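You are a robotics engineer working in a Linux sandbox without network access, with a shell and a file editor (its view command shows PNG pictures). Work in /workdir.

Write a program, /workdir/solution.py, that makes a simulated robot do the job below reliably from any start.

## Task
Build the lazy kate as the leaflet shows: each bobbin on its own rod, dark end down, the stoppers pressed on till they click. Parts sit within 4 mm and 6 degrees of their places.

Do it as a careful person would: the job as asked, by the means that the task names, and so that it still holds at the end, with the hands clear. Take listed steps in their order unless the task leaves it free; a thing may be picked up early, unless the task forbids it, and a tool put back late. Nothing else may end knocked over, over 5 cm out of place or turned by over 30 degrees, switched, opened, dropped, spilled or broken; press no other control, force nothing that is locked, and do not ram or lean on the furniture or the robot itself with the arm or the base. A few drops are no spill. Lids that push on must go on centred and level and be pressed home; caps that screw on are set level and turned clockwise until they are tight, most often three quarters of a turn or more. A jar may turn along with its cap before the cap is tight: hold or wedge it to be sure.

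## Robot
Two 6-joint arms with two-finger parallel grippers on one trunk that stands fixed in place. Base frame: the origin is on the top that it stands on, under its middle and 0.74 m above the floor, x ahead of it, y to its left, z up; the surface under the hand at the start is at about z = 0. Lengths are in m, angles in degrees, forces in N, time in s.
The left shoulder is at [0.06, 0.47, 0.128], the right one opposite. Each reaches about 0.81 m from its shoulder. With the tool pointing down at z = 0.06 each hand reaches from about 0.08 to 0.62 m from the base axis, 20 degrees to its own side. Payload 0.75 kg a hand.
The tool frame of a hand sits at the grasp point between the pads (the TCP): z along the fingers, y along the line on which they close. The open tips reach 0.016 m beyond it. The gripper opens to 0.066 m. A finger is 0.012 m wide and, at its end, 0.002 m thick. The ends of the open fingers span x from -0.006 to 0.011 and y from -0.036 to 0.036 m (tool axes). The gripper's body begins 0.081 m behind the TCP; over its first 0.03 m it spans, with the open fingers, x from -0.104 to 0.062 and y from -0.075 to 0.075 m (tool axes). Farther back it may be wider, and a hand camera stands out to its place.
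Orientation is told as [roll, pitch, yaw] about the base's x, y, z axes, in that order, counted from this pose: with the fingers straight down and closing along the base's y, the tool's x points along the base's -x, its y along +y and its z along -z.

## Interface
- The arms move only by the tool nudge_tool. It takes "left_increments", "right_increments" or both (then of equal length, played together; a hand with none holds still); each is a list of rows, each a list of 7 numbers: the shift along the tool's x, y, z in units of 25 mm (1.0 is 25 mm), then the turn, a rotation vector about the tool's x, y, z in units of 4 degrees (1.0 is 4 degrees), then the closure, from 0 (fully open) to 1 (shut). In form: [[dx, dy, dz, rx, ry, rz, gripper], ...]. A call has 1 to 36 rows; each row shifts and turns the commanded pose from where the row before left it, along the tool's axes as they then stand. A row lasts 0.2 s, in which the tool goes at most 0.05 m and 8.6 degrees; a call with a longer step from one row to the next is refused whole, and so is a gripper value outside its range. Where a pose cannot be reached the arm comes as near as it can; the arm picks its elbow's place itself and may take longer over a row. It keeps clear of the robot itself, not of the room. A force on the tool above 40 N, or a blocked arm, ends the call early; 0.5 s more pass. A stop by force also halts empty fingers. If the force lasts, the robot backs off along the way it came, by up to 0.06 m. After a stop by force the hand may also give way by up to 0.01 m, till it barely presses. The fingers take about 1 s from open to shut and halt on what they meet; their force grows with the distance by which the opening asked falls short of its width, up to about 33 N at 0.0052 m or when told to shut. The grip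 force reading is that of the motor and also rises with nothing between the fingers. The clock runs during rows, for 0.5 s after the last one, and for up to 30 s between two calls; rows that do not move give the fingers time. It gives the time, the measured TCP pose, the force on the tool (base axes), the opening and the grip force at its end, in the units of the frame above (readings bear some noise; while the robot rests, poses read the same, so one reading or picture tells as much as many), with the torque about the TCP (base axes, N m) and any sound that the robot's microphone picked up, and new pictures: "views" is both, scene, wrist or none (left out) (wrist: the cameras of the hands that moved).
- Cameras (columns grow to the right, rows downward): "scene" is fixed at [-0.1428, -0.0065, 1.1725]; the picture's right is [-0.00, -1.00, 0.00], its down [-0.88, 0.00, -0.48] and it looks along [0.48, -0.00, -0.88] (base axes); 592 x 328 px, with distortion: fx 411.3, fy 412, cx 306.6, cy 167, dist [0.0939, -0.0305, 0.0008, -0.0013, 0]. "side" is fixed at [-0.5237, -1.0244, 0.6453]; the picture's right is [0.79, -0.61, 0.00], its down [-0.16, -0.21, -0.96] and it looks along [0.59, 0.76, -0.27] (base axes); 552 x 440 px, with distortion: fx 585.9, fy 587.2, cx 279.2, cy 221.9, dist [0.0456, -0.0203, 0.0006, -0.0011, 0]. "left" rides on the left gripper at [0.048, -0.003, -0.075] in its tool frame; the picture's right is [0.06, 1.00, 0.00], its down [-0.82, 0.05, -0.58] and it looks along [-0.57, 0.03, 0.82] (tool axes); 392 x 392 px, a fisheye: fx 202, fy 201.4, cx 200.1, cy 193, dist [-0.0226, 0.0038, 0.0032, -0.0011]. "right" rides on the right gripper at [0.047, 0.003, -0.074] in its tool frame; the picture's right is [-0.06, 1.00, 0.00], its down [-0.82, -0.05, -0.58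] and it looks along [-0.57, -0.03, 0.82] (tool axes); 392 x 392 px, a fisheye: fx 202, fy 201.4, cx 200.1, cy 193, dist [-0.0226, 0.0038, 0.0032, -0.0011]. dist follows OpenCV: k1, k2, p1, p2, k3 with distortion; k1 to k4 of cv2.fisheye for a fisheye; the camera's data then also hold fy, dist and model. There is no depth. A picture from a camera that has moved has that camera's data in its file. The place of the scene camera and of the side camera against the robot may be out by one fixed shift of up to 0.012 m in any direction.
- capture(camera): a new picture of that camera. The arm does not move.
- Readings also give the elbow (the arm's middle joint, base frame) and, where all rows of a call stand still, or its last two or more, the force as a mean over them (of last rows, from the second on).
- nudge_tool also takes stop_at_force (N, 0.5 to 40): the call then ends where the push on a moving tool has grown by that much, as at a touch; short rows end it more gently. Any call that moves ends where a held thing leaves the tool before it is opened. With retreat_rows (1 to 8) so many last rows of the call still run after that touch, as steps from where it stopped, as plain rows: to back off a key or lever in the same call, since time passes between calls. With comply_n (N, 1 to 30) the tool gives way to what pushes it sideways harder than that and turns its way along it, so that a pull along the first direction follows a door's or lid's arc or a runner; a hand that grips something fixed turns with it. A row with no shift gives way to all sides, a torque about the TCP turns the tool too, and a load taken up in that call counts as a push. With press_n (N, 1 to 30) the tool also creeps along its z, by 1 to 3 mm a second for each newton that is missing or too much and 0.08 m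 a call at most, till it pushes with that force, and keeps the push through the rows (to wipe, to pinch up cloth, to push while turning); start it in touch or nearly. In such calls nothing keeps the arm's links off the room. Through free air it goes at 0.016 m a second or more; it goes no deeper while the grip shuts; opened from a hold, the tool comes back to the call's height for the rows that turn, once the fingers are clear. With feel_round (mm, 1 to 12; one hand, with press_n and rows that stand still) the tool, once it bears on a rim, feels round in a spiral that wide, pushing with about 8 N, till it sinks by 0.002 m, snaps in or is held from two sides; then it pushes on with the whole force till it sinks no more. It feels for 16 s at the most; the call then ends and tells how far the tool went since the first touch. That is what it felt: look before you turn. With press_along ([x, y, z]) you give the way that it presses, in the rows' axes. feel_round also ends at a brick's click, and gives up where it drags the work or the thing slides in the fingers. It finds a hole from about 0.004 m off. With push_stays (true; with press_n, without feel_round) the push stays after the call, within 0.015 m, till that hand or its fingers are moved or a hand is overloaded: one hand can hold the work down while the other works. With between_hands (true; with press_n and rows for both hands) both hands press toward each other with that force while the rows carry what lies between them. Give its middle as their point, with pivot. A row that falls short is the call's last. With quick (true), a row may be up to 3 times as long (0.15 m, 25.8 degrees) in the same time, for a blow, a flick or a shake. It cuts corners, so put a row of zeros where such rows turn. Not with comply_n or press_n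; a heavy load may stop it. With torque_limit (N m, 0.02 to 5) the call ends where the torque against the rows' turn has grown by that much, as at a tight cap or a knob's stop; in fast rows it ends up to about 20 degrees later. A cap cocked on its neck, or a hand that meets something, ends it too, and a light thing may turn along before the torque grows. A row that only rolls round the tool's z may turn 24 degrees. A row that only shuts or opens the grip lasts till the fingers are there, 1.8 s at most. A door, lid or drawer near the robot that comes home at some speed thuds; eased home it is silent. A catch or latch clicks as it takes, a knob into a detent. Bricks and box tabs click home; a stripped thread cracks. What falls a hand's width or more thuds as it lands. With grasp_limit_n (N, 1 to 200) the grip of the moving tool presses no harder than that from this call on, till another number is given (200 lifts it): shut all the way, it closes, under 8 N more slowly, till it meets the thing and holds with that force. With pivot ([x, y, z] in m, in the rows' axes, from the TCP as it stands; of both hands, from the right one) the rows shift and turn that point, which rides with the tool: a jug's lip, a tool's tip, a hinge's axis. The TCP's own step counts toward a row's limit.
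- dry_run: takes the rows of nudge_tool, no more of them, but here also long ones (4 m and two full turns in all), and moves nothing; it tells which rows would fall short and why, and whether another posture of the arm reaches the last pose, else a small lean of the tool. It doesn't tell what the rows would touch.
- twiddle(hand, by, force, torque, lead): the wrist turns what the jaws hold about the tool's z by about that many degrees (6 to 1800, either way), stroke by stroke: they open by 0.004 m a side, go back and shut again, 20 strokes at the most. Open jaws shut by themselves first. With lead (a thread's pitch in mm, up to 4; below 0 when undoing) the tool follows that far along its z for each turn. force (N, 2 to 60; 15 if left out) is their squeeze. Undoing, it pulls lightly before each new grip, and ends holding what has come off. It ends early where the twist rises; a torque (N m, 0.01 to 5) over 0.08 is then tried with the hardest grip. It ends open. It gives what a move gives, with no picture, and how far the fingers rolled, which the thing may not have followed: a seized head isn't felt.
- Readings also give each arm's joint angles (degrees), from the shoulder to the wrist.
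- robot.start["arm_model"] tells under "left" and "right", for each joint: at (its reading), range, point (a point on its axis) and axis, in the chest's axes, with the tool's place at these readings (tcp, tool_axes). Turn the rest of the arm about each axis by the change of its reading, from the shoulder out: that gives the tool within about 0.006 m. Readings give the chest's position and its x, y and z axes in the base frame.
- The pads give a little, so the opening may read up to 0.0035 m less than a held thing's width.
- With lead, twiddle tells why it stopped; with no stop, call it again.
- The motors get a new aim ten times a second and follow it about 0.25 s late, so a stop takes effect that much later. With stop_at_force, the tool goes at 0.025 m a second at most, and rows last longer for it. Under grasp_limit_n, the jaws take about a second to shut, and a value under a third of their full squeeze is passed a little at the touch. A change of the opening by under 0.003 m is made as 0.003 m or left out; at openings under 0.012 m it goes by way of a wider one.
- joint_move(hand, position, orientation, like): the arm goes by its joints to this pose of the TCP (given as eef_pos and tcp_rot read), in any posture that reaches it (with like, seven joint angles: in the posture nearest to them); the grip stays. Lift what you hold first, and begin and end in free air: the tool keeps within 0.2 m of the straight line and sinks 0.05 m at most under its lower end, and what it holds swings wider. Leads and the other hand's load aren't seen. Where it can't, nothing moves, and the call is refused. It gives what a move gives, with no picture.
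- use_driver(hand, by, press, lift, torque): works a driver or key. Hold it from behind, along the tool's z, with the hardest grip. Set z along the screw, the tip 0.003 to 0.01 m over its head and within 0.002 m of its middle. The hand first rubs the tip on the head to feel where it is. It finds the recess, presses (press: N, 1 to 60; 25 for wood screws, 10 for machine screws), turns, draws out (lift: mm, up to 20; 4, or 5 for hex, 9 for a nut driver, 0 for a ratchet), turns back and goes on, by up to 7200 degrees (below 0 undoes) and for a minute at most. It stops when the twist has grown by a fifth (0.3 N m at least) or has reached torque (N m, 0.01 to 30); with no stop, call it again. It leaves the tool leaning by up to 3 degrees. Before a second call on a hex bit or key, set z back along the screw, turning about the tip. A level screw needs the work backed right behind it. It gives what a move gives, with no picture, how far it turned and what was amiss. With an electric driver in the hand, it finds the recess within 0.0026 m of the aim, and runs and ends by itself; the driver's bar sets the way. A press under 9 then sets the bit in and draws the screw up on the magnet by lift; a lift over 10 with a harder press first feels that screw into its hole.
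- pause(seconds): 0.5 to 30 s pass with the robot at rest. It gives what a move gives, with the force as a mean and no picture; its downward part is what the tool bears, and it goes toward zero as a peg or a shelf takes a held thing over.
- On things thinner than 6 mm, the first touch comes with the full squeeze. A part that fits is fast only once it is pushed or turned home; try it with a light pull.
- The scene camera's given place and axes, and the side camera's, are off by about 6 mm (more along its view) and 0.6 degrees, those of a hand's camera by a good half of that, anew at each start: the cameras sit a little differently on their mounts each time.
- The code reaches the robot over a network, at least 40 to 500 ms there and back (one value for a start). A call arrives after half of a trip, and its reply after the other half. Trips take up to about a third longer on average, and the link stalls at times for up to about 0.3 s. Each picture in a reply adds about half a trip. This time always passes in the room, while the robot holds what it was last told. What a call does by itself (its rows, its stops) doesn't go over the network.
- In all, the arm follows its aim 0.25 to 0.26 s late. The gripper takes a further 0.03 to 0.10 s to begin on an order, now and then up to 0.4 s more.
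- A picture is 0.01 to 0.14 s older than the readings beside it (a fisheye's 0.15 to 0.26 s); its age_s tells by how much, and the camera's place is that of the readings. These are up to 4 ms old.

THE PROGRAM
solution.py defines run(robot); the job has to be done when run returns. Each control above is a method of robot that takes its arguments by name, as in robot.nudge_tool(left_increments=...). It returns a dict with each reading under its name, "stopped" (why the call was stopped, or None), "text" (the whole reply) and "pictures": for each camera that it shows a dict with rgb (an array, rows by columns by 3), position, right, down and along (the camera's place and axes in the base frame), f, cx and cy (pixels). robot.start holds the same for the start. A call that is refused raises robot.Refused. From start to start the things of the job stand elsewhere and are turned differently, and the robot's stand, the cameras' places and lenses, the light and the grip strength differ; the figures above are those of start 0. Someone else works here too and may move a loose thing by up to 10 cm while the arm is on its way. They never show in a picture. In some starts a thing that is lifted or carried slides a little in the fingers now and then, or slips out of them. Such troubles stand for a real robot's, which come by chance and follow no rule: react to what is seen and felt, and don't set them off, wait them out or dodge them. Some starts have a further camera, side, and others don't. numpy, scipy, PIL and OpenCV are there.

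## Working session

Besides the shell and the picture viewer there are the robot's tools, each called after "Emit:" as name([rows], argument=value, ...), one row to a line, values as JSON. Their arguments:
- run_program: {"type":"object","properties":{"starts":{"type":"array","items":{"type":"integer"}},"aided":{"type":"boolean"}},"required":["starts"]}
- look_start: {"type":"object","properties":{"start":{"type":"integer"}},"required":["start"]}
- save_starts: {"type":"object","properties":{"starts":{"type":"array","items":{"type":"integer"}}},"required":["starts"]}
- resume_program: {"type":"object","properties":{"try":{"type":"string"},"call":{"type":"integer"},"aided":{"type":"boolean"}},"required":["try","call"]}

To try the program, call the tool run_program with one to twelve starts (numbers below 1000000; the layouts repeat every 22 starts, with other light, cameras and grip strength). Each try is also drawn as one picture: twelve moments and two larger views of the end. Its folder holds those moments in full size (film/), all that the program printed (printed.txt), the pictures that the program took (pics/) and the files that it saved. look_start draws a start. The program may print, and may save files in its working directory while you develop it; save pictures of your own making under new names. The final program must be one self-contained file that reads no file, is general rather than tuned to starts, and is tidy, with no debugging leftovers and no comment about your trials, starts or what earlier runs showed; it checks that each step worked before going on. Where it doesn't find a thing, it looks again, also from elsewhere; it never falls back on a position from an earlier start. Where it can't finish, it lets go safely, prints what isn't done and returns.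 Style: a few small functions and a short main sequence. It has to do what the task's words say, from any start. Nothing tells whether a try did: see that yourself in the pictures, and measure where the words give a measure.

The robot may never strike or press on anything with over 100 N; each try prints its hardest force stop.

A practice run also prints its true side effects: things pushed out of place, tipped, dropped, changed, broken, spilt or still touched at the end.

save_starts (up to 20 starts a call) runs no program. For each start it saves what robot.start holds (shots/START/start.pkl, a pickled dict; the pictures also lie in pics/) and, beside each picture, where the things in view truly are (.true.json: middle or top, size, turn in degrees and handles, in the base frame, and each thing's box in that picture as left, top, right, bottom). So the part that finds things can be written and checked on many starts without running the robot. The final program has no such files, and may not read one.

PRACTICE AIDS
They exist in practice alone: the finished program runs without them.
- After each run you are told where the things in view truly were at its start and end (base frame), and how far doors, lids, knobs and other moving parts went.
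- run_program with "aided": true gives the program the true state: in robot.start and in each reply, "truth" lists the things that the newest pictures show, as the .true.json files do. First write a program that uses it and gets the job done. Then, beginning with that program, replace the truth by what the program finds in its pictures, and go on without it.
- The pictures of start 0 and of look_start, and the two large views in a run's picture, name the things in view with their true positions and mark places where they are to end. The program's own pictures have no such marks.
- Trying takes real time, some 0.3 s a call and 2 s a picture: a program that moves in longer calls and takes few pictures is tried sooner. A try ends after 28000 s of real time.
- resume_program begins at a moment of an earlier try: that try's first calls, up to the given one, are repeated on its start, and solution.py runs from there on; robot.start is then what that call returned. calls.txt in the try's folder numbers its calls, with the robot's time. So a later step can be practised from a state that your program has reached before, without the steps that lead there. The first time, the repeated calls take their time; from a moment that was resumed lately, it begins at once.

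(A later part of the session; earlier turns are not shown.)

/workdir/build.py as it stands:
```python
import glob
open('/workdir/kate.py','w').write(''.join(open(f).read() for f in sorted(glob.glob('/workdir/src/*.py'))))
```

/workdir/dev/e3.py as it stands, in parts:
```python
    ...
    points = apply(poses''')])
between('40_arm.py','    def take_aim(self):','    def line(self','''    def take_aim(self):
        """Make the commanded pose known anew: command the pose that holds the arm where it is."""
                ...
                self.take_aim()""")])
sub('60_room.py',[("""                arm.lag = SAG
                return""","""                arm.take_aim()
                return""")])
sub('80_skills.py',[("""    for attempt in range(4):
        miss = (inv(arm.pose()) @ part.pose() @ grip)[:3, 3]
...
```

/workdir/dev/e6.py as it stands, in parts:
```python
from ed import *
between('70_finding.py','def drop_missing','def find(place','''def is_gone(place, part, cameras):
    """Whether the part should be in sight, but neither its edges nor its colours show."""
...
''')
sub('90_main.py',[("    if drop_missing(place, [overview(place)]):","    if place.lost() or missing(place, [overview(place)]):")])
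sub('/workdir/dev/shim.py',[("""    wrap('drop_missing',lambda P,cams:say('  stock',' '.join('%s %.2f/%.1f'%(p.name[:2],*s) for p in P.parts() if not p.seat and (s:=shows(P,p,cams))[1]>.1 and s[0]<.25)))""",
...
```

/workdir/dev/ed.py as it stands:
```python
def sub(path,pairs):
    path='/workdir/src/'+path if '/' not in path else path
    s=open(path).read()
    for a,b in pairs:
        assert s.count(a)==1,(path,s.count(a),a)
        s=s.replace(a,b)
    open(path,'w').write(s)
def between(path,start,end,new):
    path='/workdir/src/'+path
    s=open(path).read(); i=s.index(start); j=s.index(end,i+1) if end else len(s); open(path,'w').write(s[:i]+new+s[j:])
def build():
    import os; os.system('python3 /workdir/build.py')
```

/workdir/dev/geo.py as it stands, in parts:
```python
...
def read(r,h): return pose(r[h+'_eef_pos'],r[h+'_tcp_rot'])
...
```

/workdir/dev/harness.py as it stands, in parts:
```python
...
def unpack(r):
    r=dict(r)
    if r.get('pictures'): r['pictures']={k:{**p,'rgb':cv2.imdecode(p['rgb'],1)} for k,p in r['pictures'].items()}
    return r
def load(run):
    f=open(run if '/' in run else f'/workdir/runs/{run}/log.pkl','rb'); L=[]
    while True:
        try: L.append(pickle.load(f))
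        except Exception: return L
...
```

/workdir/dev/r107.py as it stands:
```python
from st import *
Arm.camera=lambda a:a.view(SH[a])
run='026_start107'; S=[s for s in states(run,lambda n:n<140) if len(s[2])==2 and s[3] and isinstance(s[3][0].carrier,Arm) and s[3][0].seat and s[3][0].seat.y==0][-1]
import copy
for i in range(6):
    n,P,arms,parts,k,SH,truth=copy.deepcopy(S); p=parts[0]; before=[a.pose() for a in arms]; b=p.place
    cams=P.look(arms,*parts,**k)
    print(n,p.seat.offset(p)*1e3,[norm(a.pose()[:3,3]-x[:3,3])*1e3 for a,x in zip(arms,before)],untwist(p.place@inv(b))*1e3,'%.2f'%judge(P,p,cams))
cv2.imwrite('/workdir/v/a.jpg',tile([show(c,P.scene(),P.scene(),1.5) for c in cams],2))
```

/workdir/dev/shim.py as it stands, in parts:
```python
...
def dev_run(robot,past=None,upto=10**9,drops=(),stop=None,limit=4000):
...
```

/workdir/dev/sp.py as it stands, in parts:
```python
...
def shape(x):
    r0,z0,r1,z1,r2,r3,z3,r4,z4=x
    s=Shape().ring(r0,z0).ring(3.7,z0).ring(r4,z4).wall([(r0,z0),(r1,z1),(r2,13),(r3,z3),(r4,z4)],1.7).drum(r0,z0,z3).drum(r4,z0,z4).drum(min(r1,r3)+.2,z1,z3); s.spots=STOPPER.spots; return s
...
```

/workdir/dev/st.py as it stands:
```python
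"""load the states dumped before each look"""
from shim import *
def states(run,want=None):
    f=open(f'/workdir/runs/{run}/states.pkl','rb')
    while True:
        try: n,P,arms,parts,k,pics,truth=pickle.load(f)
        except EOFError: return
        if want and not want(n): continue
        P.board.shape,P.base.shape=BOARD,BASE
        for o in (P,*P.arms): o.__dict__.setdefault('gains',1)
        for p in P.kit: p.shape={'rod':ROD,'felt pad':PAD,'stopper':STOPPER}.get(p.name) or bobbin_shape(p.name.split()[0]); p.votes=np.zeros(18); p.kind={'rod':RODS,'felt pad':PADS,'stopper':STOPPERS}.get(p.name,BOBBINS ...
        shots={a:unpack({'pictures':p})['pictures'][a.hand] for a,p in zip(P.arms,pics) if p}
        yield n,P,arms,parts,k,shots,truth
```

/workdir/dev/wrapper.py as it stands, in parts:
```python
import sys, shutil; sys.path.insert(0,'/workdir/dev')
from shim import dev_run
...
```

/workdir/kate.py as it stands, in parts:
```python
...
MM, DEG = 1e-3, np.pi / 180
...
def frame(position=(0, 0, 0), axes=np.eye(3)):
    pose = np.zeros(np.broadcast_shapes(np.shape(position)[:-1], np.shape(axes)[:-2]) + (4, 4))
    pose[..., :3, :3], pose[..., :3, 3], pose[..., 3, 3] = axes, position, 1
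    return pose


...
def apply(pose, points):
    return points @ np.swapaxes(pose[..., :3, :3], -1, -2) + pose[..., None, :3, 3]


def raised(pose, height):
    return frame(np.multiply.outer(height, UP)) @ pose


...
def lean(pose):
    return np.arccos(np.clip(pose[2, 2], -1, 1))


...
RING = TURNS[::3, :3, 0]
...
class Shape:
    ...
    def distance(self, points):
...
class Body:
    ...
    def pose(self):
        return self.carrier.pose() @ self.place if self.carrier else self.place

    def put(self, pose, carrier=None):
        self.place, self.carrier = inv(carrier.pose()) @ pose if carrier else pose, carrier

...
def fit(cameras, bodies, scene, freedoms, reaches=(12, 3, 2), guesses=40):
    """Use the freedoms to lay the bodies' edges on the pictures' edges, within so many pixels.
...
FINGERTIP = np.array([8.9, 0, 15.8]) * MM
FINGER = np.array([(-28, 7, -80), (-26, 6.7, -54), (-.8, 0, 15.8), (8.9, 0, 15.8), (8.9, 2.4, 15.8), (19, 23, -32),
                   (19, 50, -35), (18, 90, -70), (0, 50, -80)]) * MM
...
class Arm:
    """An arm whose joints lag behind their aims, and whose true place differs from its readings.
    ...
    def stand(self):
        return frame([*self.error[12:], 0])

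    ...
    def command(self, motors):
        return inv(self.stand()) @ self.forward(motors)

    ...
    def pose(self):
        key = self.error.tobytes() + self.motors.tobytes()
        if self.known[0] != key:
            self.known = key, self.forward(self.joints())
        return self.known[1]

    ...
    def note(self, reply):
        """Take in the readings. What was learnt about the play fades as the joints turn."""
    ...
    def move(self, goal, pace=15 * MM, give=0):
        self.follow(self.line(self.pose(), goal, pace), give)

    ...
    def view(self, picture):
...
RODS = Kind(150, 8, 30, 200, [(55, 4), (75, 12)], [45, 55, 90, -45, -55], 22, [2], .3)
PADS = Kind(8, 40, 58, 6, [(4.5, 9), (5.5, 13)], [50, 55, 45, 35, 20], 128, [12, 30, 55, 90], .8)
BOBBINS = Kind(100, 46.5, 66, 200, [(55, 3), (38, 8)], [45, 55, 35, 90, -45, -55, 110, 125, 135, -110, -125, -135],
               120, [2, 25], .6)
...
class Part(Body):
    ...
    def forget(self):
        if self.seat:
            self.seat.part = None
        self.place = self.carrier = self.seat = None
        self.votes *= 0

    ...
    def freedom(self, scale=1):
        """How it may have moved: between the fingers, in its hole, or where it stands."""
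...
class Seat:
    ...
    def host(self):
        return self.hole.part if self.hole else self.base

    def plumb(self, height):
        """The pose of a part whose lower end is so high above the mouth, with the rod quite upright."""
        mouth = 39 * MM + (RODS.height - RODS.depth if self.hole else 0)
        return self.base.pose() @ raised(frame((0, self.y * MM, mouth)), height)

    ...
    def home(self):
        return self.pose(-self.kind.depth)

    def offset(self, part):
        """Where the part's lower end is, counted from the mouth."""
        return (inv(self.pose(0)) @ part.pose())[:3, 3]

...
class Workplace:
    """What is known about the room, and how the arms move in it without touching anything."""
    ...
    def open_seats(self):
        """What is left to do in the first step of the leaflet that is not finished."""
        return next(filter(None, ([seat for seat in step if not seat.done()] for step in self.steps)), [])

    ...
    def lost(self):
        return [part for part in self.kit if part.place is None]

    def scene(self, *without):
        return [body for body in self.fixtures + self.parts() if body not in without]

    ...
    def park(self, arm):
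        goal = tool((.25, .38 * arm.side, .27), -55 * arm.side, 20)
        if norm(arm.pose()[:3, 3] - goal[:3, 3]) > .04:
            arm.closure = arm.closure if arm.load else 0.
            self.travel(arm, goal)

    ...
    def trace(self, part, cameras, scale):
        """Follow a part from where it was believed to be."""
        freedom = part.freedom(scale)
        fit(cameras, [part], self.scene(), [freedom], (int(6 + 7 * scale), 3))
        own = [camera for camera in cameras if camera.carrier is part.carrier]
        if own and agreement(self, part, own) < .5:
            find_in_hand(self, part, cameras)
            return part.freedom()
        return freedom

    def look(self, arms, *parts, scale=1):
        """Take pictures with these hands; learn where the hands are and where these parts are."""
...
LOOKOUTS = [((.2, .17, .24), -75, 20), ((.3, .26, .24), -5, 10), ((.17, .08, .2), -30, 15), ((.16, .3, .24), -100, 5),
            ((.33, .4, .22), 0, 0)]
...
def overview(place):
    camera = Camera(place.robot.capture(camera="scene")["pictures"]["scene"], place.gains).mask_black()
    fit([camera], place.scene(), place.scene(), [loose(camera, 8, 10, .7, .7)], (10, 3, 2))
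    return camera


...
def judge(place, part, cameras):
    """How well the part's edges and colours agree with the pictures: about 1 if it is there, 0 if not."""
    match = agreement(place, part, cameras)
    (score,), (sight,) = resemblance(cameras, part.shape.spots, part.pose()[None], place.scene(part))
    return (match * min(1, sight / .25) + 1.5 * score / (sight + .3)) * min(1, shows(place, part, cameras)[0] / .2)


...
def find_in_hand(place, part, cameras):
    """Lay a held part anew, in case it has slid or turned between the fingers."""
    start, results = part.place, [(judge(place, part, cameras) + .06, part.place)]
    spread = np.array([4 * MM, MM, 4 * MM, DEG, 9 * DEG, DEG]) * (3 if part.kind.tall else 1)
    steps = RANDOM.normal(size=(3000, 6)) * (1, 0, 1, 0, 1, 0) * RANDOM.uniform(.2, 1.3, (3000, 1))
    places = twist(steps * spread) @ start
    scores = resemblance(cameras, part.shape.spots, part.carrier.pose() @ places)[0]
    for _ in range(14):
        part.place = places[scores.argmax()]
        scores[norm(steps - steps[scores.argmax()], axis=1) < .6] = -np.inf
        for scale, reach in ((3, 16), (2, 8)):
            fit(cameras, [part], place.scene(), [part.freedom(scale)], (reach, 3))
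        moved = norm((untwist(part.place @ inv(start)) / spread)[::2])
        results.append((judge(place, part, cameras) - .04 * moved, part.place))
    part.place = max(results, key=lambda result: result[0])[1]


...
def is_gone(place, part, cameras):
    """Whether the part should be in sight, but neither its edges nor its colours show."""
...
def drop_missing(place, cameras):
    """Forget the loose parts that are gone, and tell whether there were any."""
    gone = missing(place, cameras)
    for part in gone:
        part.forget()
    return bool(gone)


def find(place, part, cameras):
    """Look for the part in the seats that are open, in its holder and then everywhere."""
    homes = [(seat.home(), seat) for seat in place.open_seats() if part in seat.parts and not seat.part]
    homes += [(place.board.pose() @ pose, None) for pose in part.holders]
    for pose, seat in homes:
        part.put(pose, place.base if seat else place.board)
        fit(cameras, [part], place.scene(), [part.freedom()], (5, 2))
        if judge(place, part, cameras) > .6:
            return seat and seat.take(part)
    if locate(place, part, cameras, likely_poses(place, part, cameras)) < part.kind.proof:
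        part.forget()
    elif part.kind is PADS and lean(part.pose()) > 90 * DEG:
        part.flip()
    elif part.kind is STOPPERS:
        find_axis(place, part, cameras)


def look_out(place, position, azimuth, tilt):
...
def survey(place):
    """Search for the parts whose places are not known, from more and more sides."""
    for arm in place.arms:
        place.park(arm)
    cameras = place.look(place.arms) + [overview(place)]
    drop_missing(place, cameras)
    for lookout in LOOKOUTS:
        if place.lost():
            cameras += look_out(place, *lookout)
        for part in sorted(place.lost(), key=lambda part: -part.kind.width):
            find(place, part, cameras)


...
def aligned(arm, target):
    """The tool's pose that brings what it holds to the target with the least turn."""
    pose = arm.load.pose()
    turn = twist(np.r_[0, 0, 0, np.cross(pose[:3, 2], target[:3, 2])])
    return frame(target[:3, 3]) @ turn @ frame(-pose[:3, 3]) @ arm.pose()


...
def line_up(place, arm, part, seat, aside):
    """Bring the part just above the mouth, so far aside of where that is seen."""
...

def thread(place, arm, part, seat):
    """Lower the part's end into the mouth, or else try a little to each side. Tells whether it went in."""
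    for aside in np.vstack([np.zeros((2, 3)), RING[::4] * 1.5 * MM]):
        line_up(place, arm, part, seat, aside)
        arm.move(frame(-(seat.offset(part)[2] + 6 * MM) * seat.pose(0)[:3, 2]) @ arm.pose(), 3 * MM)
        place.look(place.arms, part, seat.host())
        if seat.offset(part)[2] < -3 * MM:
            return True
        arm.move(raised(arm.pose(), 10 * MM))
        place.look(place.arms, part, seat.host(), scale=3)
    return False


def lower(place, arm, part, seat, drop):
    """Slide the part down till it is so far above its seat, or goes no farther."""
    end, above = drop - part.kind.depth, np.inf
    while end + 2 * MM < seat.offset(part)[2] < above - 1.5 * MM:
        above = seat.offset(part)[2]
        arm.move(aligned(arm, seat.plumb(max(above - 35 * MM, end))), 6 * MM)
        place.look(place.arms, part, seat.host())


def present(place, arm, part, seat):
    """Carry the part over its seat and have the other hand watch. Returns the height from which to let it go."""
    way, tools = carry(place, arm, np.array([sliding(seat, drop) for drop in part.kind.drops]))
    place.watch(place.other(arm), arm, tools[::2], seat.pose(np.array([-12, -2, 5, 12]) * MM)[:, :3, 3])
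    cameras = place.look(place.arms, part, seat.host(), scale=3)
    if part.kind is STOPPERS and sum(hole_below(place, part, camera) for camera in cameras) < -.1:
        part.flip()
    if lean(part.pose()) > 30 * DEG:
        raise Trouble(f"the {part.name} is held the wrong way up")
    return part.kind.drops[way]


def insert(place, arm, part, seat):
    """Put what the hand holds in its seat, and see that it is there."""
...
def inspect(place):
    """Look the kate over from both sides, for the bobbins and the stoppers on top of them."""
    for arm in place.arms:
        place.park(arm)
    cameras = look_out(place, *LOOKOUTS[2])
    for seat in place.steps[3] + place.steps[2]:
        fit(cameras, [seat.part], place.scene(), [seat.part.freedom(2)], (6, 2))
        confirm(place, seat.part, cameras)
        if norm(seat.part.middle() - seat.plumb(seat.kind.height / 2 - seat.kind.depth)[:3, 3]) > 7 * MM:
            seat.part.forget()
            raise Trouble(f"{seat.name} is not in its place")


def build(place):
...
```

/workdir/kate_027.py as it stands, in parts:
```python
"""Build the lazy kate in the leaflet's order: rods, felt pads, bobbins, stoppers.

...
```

```bash
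cd /workdir; cat > /tmp/e.py <<'E'
import sys; sys.path.insert(0,'/workdir/dev')
from ed import *
sub('60_room.py',[('''        """Follow a part from where it was believed to be."""
        freedom''','''        """Follow a part from where it was believed to be. A rod in its hole can hardly lean, so it starts upright."""
        if part.kind is RODS and part.carrier is self.base:
            part.put(part.seat.home(), self.base)
            scale = .5
        freedom''')])
sub('40_arm.py',[('''FINGER = np.array(''','''PINCH = np.linspace((4, 0, 14), (4, 0, -26), 9) * MM
FINGER = np.array(''')])
sub('70_finding.py',[('''        results.append((judge(place, part, cameras) - .04 * moved, part.place))
''','''        if part.shape.distance(apply(inv(part.place), PINCH)).min() < 3 * MM:
            results.append((judge(place, part, cameras) - .04 * moved, part.place))
'''),('''            find(place, part, cameras)
''','''            find(place, part, cameras)
    for seat in place.open_seats():
        if seat.kind in (PADS, BOBBINS) and not seat.part and is_gone(place, seat.host(), cameras):
            seat.host().forget()
'''),('''    """Search for the parts whose places are not known, from more and more sides."""''',
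'''    """Search for the parts whose places are not known, from more and more sides, and see that the bare rods stand."""''')])
between('80_skills.py','def thread(','def present(','''def is_in(seat, part, depth):
    """Whether the part has followed at least half of the way to this depth, without turning aside."""
    *aside, height = seat.offset(part)
    return height < -depth / 2 and norm(aside) < 5 * MM


def lower(place, arm, part, seat, depth):
    """Slide the part down till it is so deep in the mouth, or goes no farther."""
    above = np.inf
    while 2 * MM - depth < seat.offset(part)[2] < above - 1.5 * MM:
        above = seat.offset(part)[2]
        arm.move(aligned(arm, seat.plumb(max(above - 35 * MM, -depth))), 6 * MM)
        place.look(place.arms, part, seat.host())


def thread(place, arm, part, seat):
    """Lower the part's end well into the mouth, or else try a little to each side. Tells whether it went in."""
    depth = min(20 * MM, part.kind.depth - part.kind.drops[0])
    for aside in np.vstack([np.zeros((2, 3)), RING[::4] * 1.5 * MM]):
        line_up(place, arm, part, seat, aside)
        arm.move(frame(-(seat.offset(part)[2] + 6 * MM) * seat.pose(0)[:3, 2]) @ arm.pose(), 3 * MM)
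        place.look(place.arms, part, seat.host())
        if is_in(seat, part, 6 * MM):
            lower(place, arm, part, seat, depth)
            if is_in(seat, part, depth):
                return True
        arm.move(raised(arm.pose(), 10 * MM - min(seat.offset(part)[2], 0)))
        place.look(place.arms, part, seat.host(), scale=3)
        if lean(part.pose()) > 10 * DEG:
            break
    return False


''')
sub('80_skills.py',[("    lower(place, arm, part, seat, drop)\n    release","    lower(place, arm, part, seat, part.kind.depth - drop)\n    release")])
sub('90_main.py',[("    cameras = look_out(place, *LOOKOUTS[2])\n","    cameras = look_out(place, *LOOKOUTS[0]) + look_out(place, *LOOKOUTS[2])\n"),
 ('"""Look the kate over from both sides, for','"""Look the kate over from both ends and from the front, for')])
build()
E
python3 /tmp/e.py; diff kate_027.py kate.py | grep -c '^[<>]'; cd dev; (OMP_NUM_THREADS=1 timeout 500 python3 r208.py | cut -c1-95 | tail -8 > /tmp/l1.txt &  OMP_NUM_THREADS=1 timeout 300 python3 r107.py > /tmp/l2.txt; wait); cat /tmp/l1.txt /tmp/l2.txt | cut -c1-170
```

```text
57
369 mid [300.5 -11.4 243.3] axis [-0.7  0.8 57.3] off [-0.4  0.6 26.2] | err [ 1.1  0.1  0.  -3
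372 mid [301.1 -31.2 227.7] axis [ 0.5 -4.1 57.1] off [ -0.8 -14.9  10.9] | err [ 1.1  0.1 -0.1
375 mid [301.4 -33.8 221.4] axis [-0.2 -6.1 57. ] off [  0.2 -16.    4.9] | err [ 1.2  0.1 -0.1
378 mid [302.6 -32.9 215.2] axis [-0.7 -6.7 56.9] off [  1.1 -16.3  -1.4] | err [ 1.2  0.2 -0.1
381 mid [302.9 -33.3 222.9] axis [-0.6 -6.5 56.9] off [  1.8 -15.2   6.4] | err [ 1.2  0.2 -0. 
385 mid [301.1 -40.2 229.6] axis [-0.1 -8.2 56.7] off [ -0.5 -20.3  13.4] | err [ 1.2  0.1 -0. 
388 mid [302.1 -43.3 220.2] axis [-0.3 -8.6 56.6] off [  0.8 -23.3   4.1] | err [ 1.2  0.1 -0.1
391 mid [303.8 -41.1 212.8] axis [-0.8 -9.2 56.5] off [  2.4 -21.7  -3.3] | err [ 1.2  0.2 -0.1
94 [ -0.2   0.6 -19.2] [np.float64(0.32637309523892166), np.float64(0.05420441372015997)] [-0.5  0.   0.   0.6  0.6 -0.6] 0.58
94 [ -0.2   0.6 -19.2] [np.float64(0.3304601116701259), np.float64(0.054140391128335776)] [-0.5  0.   0.   0.6  0.6 -0.6] 0.58
94 [ -0.2   0.6 -19.2] [np.float64(0.35465024496802694), np.float64(0.05452062369679054)] [-0.5  0.   0.   0.6  0.5 -0.6] 0.58
94 [ -0.2   0.6 -19.2] [np.float64(0.3670989323708071), np.float64(0.05579589792512022)] [-0.5  0.   0.1  0.6  0.4 -0.6] 0.58
94 [ -0.2   0.5 -19.2] [np.float64(0.31680582528192364), np.float64(0.054419911547359)] [-0.5  0.   0.   0.6  0.7 -0.6] 0.58
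94 [ -0.2   0.5 -19.2] [np.float64(0.31744497179093145), np.float64(0.05507613342509902)] [-0.5  0.   0.   0.6  0.7 -0.6] 0.58
```

```bash
cd /workdir; cat > dev/bare.py <<'E'
"""edge match of the bare seated rods in the survey's first pictures"""
from st import *
Arm.camera=lambda a:a.view(SH[a])
for run in sys.argv[1:]:
    row=[]; log=None
    for n,P,arms,parts,k,SH,truth in states(run):
        if len(arms)==2 and not parts:
            P.steps=[[s for s in st] for st in P.steps]
            bare=[s for i in (1,2) for s in P.steps[i] if s.hole.part and not any(P.steps[2][j].part for j in range(3) if P.steps[2][j].y==s.y)][:3]
            if not bare: continue
            log=log or load(run); cams=P.look(arms)
            class R: capture=staticmethod(lambda camera:unpack(log[n+1][2]))
            P.robot=R; cams+=[overview(P)]
            for s in bare:
                rod=s.host(); b=rod.place; c,m=fit(cams,[rod],P.scene(),[rod.freedom(.2)],[2],0); row.append(f'{c}/{m:.2f}/{judge(P,rod,cams):.2f}'); rod.place=b
    print(run,' '.join(row),flush=True)
E
cd dev; (OMP_NUM_THREADS=1 timeout 550 python3 bare.py 026_start{100,101,105,107,90,91} > /tmp/l1.txt 2>&1 &  OMP_NUM_THREADS=1 timeout 550 python3 bare.py 026_start{108,109,117,96,97,99} > /tmp/l2.txt 2>&1; wait); cat /tmp/l1.txt /tmp/l2.txt
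```

```text
026_start100 
026_start101 102/0.62/0.30 82/0.61/0.57 77/0.63/0.52 102/0.56/0.21 78/0.65/0.05 76/0.60/0.54 86/0.60/0.22 73/0.63/0.14 86/0.60/0.22 73/0.63/0.09 73/0.63/0.09
026_start105 105/0.61/0.07 97/0.56/0.52 72/0.51/0.44 68/0.63/-0.13 68/0.63/-0.13
026_start107 69/0.58/0.62 68/0.67/0.57 67/0.52/0.54 72/0.47/-0.48 66/0.59/-0.10 66/0.55/-0.15 73/0.52/-0.28 66/0.26/-0.58 73/0.52/-0.28
026_start90 108/0.64/0.67 114/0.56/0.60 97/0.56/0.67 106/0.63/0.28 107/0.54/0.26 93/0.57/0.42
026_start91 105/0.50/0.16 110/0.55/0.49 84/0.54/0.52
026_start108 101/0.63/0.72 101/0.63/0.72
026_start109 103/0.59/0.22 85/0.61/0.58 72/0.56/0.58 103/0.61/0.21 82/0.57/0.06 73/0.60/0.63 87/0.56/0.00 69/0.63/-0.04 87/0.56/0.00
026_start117 109/0.68/0.69 112/0.59/0.59 112/0.59/0.59 109/0.69/0.72 112/0.65/0.69 106/0.60/0.63 104/0.62/0.21 106/0.53/0.06 114/0.58/0.50 89/0.64/0.14 88/0.57/0.14 89/0.64/0.14 94/0.52/0.07 94/0.52/0.07
026_start96 62/0.59/0.58 44/0.52/0.35 76/0.56/0.49
026_start97 60/0.53/0.48 76/0.55/0.63 81/0.57/0.53 57/0.50/-0.40 87/0.54/0.03 81/0.55/0.48
026_start99 104/0.54/0.56 104/0.54/0.56 92/0.49/0.13 108/0.51/0.47 81/0.54/0.52 95/0.51/0.08 101/0.50/-0.07 81/0.52/0.36 95/0.50/0.10 101/0.47/-0.03 91/0.44/-0.07 79/0.50/-0.08 79/0.42/-0.25 79/0.50/-0.08
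```

```bash
cd /workdir; for d in runs/026_* runs/025_* runs/032*; do awk -v d=$(basename $d) '/PICK/{p=$4; s="pick"} /INSERT/{s="ins"} /PUT/{s="put"} /SURVEY/{p="-";s="survey"} /INSPECT/{p="-";s="inspect"} / judge /{ print d,p,s,$4,$6,$7}' $d/spy.txt; done > /tmp/j.txt; python3 - <<'E'
import collections,numpy as np
D=collections.defaultdict(list)
for l in open('/tmp/j.txt'):
    d,p,s,j,a,b=l.split()
    D[(p if p in('rod','felt','stopper','-') else 'bobbin',s)].append((float(j),d[-3:]))
for k,v in D.items():
    if k[1]!='survey': print(k,len(v),sorted(v)[:12])
E
```

```text
('bobbin', 'pick') 311 [(-0.07, '117'), (0.06, 't94'), (0.45, '109'), (0.52, '117'), (0.54, '104'), (0.55, '117'), (0.56, '105'), (0.56, 't82'), (0.57, '107'), (0.57, '108'), (0.58, '104'), (0.58, '107')]
('stopper', 'pick') 204 [(-0.1, 't89'), (-0.03, 't90'), (-0.01, 't91'), (0.46, '104'), (0.66, 't97'), (0.75, 't99'), (0.78, 't88'), (0.79, 't84'), (0.8, '101'), (0.8, '107'), (0.82, '108'), (0.83, '105')]
('rod', 'pick') 3 [(0.51, '104'), (0.58, 't84'), (0.59, '107')]
('felt', 'pick') 18 [(1.19, 't86'), (1.27, 't86'), (1.3, 't86'), (1.31, 't86'), (1.32, 't86'), (1.33, 't86'), (1.33, 't86'), (1.35, 't86'), (1.36, 't86'), (1.37, 't86'), (1.37, 't86'), (1.37, 't86')]
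('-', 'inspect') 14 [(-0.08, '208'), (-0.07, '208'), (-0.05, '208'), (-0.05, '208'), (-0.04, '208'), (-0.04, '208'), (-0.04, '208'), (-0.03, '208'), (-0.03, '208'), (-0.03, '208'), (-0.02, '208'), (-0.02, '208')]
```

```bash
cd /workdir; cat > /tmp/e.py <<'E'
import sys; sys.path.insert(0,'/workdir/dev')
from ed import *
between('70_finding.py','def survey(',None,'''def drop_fallen(place, cameras):
    """Forget the rods that should stand bare in their holes and do not."""
    for seat in place.open_seats():
        if seat.kind in (PADS, BOBBINS) and not seat.part and is_gone(place, seat.host(), cameras):
            seat.host().forget()


def survey(place):
    """Search for the parts whose places are not known, from more and more sides."""
    for arm in place.arms:
        place.park(arm)
    cameras = place.look(place.arms) + [overview(place)]
    drop_missing(place, cameras)
    if not place.lost():
        return
    for lookout in LOOKOUTS:
        if place.lost():
            cameras += look_out(place, *lookout)
        for part in sorted(place.lost(), key=lambda part: -part.kind.width):
            find(place, part, cameras)
    drop_fallen(place, cameras)
''')
build()
E
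python3 /tmp/e.py; diff kate_027.py kate.py; cat > solution.py <<'E'
import sys, shutil; sys.path.insert(0,'/workdir/dev')
from shim import dev_run
shutil.copy('/workdir/kate.py','kate_used.py')
def run(robot):
    robot.nudge_tool(left_increments=[[0,0,-1,0,0,0,0]]*3, right_increments=[[0,0,-1,0,0,0,0]]*3)
    import pickle
    from harness import load, unpack
    first=pickle.load(open('/workdir/shots/210/start.pkl','rb'))
    now=robot.pause(seconds=1)
    class Fresh:
        Refused=robot.Refused
        start=first
        def __getattr__(s,name): return getattr(robot,name)
    import kate as K
    init=K.Workplace.__init__
    def later(P,r):
        init(P,r)
        for a in P.arms: a.note(now); a.aim=a.command(a.motors+K.SAG)
    K.Workplace.__init__=later
    dev_run(Fresh(),limit=2600)
E
```

```text
477a478
> PINCH = np.linspace((4, 0, 14), (4, 0, -26), 9) * MM
907c908,911
<         """Follow a part from where it was believed to be."""
---
>         """Follow a part from where it was believed to be. A rod in its hole can hardly lean, so it starts upright."""
>         if part.kind is RODS and part.carrier is self.base:
>             part.put(part.seat.home(), self.base)
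>             scale = .5
1076c1080,1081
<         results.append((judge(place, part, cameras) - .04 * moved, part.place))
---
>         if part.shape.distance(apply(inv(part.place), PINCH)).min() < 3 * MM:
>             results.append((judge(place, part, cameras) - .04 * moved, part.place))
1153a1159,1165
> def drop_fallen(place, cameras):
>     """Forget the rods that should stand bare in their holes and do not."""
>     for seat in place.open_seats():
>         if seat.kind in (PADS, BOBBINS) and not seat.part and is_gone(place, seat.host(), cameras):
>             seat.host().forget()
> 
> 
1159a1172,1173
>     if not place.lost():
>         return
1164a1179
>     drop_fallen(place, cameras)
1344a1360,1374
> def is_in(seat, part, depth):
>     """Whether the part has followed at least half of the way to this depth, without turning aside."""
>     *aside, height = seat.offset(part)
>     return height < -depth / 2 and norm(aside) < 5 * MM
> 
> 
> def lower(place, arm, part, seat, depth):
>     """Slide the part down till it is so deep in the mouth, or goes no farther."""
>     above = np.inf
>     while 2 * MM - depth < seat.offset(part)[2] < above - 1.5 * MM:
>         above = seat.offset(part)[2]
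>         arm.move(aligned(arm, seat.plumb(max(above - 35 * MM, -depth))), 6 * MM)
>         place.look(place.arms, part, seat.host())
> 
> 
1346c1376,1377
<     """Lower the part's end into the mouth, or else try a little to each side. Tells whether it went in."""
---
>     """Lower the part's end well into the mouth, or else try a little to each side. Tells whether it went in."""
>     depth = min(20 * MM, part.kind.depth - part.kind.drops[0])
1351,1353c1382,1386
<         if seat.offset(part)[2] < -3 * MM:
<             return True
<         arm.move(raised(arm.pose(), 10 * MM))
---
>         if is_in(seat, part, 6 * MM):
>             lower(place, arm, part, seat, depth)
>             if is_in(seat, part, depth):
>                 return True
>         arm.move(raised(arm.pose(), 10 * MM - min(seat.offset(part)[2], 0)))
1354a1388,1389
>         if lean(part.pose()) > 10 * DEG:
>             break
1358,1366d1392
< def lower(place, arm, part, seat, drop):
<     """Slide the part down till it is so far above its seat, or goes no farther."""
<     end, above = drop - part.kind.depth, np.inf
<     while end + 2 * MM < seat.offset(part)[2] < above - 1.5 * MM:
<         above = seat.offset(part)[2]
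<         arm.move(aligned(arm, seat.plumb(max(above - 35 * MM, end))), 6 * MM)
<         place.look(place.arms, part, seat.host())
< 
< 
1389c1415
<     lower(place, arm, part, seat, drop)
---
>     lower(place, arm, part, seat, part.kind.depth - drop)
1476c1502
<     """Look the kate over from both sides, for the bobbins and the stoppers on top of them."""
---
>     """Look the kate over from both ends and from the front, for the bobbins and the stoppers on top of them."""
1479c1505
<     cameras = look_out(place, *LOOKOUTS[2])
---
>     cameras = look_out(place, *LOOKOUTS[0]) + look_out(place, *LOOKOUTS[2])
```

Emit:
save_starts(starts=[210])

```text
shots/210: start.pkl, pics/000_scene.true.json, pics/000_right.true.json, pics/000_left.true.json, pics/000_side.true.json
```

```bash
cd /workdir; sed -i '/robot.nudge_tool(left_increments=\[\[0,0,-1/d; s/limit=2600/limit=1500/' solution.py; cp solution.py dev/wrapper_resume.py; cat solution.py | head -8
```

```text
import sys, shutil; sys.path.insert(0,'/workdir/dev')
from shim import dev_run
shutil.copy('/workdir/kate.py','kate_used.py')
def run(robot):
    import pickle
    from harness import load, unpack
    first=pickle.load(open('/workdir/shots/210/start.pkl','rb'))
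    now=robot.pause(seconds=1)
```

Emit:
resume_program(try="027_start210", call=297, aided=true)

```text
start 210: the program ran to its end; ended at 1691 s after 284 calls; force stops 0; side effects: none; picture: runs/034_start210/film.png
truly, at the start (base frame, m): steel rod middle [0.365, 0.255, 0.088], turned -90.0 degrees; felt brake pad middle [0.275, 0.24, 0.021], turned -90.0 degrees; spinning bobbin middle [0.447, -0.295, 0.054], turned -140.0 degrees; steel rod middle [0.365, 0.31, 0.088], turned -90.0 degrees; felt brake pad middle [0.275, 0.308, 0.021], turned -90.0 degrees; spinning bobbin middle [0.234, -0.132, 0.059], turned 1.0 degrees; steel rod middle [0.365, 0.365, 0.088], turned -90.0 degrees; felt brake pad middle [0.275, 0.376, 0.021], turned -90.0 degrees; spinning bobbin middle [0.401, -0.151, 0.059], turned -171.0 degrees; wooden stopper middle [0.14, 0.141, 0.013], turned 84.0 degrees; wooden stopper middle [0.152, 0.028, 0.013], turned -80.0 degrees; wooden stopper middle [0.249, 0.086, 0.022], turned -161.0 degrees; napkin basket middle [0.32, -0.56, 0.025], turned -90.0 degrees; yellow t-shirt middle [0.324, 0.734, 0.039], its own corners (two of the hem, then the upper outer ends) [[0.265, 0.728, 0.006], [0.306, 0.733, 0.005], [0.361, 0.636, 0.005], [0.278, 0.81, 0.005]], the middle of its top edge [0.417, 0.727, 0.005], 20% lying open; shirt basket middle [0.32, 0.732, 0.025], turned -90.0 degrees; lazy kate board middle [0.325, 0.07, 0.016], turned -90.0 degrees
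truly, at the end (base frame, m): steel rod middle [0.325, -0.015, 0.092], turned -145.0 degrees; felt brake pad middle [0.324, -0.015, 0.043], turned -102.0 degrees; spinning bobbin middle [0.447, -0.295, 0.054], turned -140.0 degrees; steel rod middle [0.325, 0.07, 0.092], turned -180.0 degrees; felt brake pad middle [0.324, 0.071, 0.043], turned -103.0 degrees; spinning bobbin middle [0.234, -0.132, 0.059], turned 1.0 degrees; steel rod middle [0.378, 0.164, 0.046], turned 139.0 degrees; felt brake pad middle [0.365, 0.178, 0.057], turned 94.0 degrees; spinning bobbin middle [0.401, -0.151, 0.059], turned -171.0 degrees; wooden stopper middle [0.14, 0.141, 0.013], turned 84.0 degrees; wooden stopper middle [0.152, 0.028, 0.013], turned -80.0 degrees; wooden stopper middle [0.249, 0.086, 0.022], turned -161.0 degrees; napkin basket middle [0.32, -0.56, 0.025], turned -90.0 degrees; lazy kate board middle [0.325, 0.07, 0.016], turned -90.0 degrees; lazy kate base middle [0.325, 0.07, 0.024], turned -90.0 degrees; leaflet middle [0.529, 0.08, 0.473], turned -90.0 degrees
truly, parts that move: label printer lid turns from 0 (shut) to 100 (open) degrees: -0 at the start, -0 to -0 on the way, -0 at the end
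Trying again, as no part for the right rod is found or can be reached.
Trying again, as no part for the right rod is found or can be reached.
Trying again, as no part for the right rod is found or can be reached.
Trying again, as no part for the right rod is found or can be reached.
Trying again, as no part for the right rod is found or can be reached.
ENDED by the wrapper
```

```bash
cd /workdir; cp kate_027.py solution.py; sed 's/felt pad/pad/g; s/  */ /g' runs/034_start210/spy.txt | cut -c1-110 | head -48; sed 's/felt pad/pad/g; s/  */ /g' runs/034_start210/spy.txt | grep found | cut -c1-300 | tail -2
```

```text
[0 0s] board True [337.8 87. ]
[1 0s] board True [335.2 81.1]
[3 709s] SURVEY
[5 711s] look lr 1190 0.51 d 11 23 
[6 711s] MISSING 3 ['rod l0.0/117 e[ -3.1 102.2 42. ]', 'rod l0.0/117 e[ -3.2 157.2 42. ]', 'rod l0.0/117 e[ -
[9 718s] look l 511 0.76 d 2 
[14 730s] look r 579 0.69 d 4 
[16 735s] locate 0.89 grey bobbin l0.2/0 e[10.1 11. 0.4]
[16 735s] locate 1.17 teal bobbin l0.5/0 e[10.4 11.2 0.7]
[16 735s] locate 1.07 orange bobbin l10.6/11 e[10.6 11.3 0.8]
[16 735s] judge -0.01 shows 0.01 1.64
[16 735s] locate 1.34 pad l179.8/0 e[10. 10.9 0.3]
[16 735s] judge -0.01 shows 0.02 1.00
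[16 735s] locate 1.33 pad l179.9/0 e[10.5 11.1 0.2]
[16 735s] locate 1.17 stopper l0.1/0 e[ 9.5 10.6 -1.7]
[16 735s] axis stopper l0.1/0 e[ 9.4 10.9 -1. ] [360. 361. 546.]
[16 735s] locate 1.08 stopper l89.7/0 e[10. 10.9 -1.3]
[16 735s] axis stopper l0.0/0 e[10. 11.1 -1.4] [490. 496. 646.]
[16 735s] locate 1.11 stopper l0.2/0 e[ 9.3 9.7 -2.4]
[16 735s] axis stopper l0.1/0 e[ 9.4 10. -1.2] [412. 420. 613.]
[16 735s] judge 0.51 shows 0.30 0.00
[16 735s] judge 0.28 shows 0.30 0.00
[16 735s] judge -0.35 shows 0.30 0.00
[16 735s] judge -0.32 shows 0.30 0.00
[16 735s] locate 0.00 rod l161.6/0 e[ -54.9 -460.1 -20.7]
[16 735s] judge 0.51 shows 0.30 0.00
[16 735s] judge 0.28 shows 0.30 0.00
[16 735s] judge -0.35 shows 0.30 0.00
[16 735s] judge -0.43 shows 0.30 0.00
[16 735s] locate -0.00 rod l168.9/0 e[ -38.8 -497. -17.7]
[16 735s] judge 0.51 shows 0.30 0.00
[16 735s] judge 0.28 shows 0.30 0.00
[16 735s] judge -0.35 shows 0.30 0.00
[16 735s] judge -0.38 shows 0.30 0.00
[16 735s] locate -8.98 rod l112.8/0 e[ -34.1 -557.1 -57.8]
[19 762s] look l 804 0.69 d 1 
[24 774s] look r 753 0.74 d 1 
[26 780s] judge 0.44 shows 0.30 0.00
[26 780s] judge 0.26 shows 0.30 0.00
[26 780s] judge -0.43 shows 0.30 0.00
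[26 780s] judge -0.45 shows 0.30 0.00
[26 780s] locate 0.01 rod l158.2/0 e[ -54.9 -469.1 -20.6]
[26 780s] judge 0.44 shows 0.30 0.00
[26 780s] judge 0.26 shows 0.30 0.00
[26 780s] judge -0.43 shows 0.30 0.00
[26 780s] judge -0.47 shows 0.30 0.00
[26 780s] locate -0.13 rod l134.1/0 e[-121.9 -486.2 -41.2]
[26 780s] judge 0.44 shows 0.30 0.00
[280 1669s] found rod lost; rod lost; rod lost; pad l0.2/0 e[10. 10.9 0.3]; pad l0.1/0 e[10.5 11.1 0.2]; pad l87.9/117 e[13.8 10.2 0.7]; grey bobbin l0.2/0 e[10.1 11. 0.4]; teal bobbin l0.5/0 e[10.4 11.2 0.7]; orange bobbin l10.6/11 e[10.6 11.3 0.8]; stopper l0.1/0 e[ 9.4 10.9 -1. ]; stopper l0.0/0 
[281 1669s] TROUBLE in next_move no part for the right rod is found or can be reached
```

```bash
cd /workdir; cat > /tmp/e.py <<'E'
import sys; sys.path.insert(0,'/workdir/dev')
from ed import *
sub('70_finding.py',[("        if judge(place, part, cameras) > .6:\n","        if judge(place, part, cameras) > part.kind.proof - .1:\n")])
build()
E
python3 /tmp/e.py; cp kate.py solution.py; cp kate.py kate_035.py; python3 -c "import ast;ast.parse(open('solution.py').read())"; wc -l solution.py
```

```text
1537 solution.py
```

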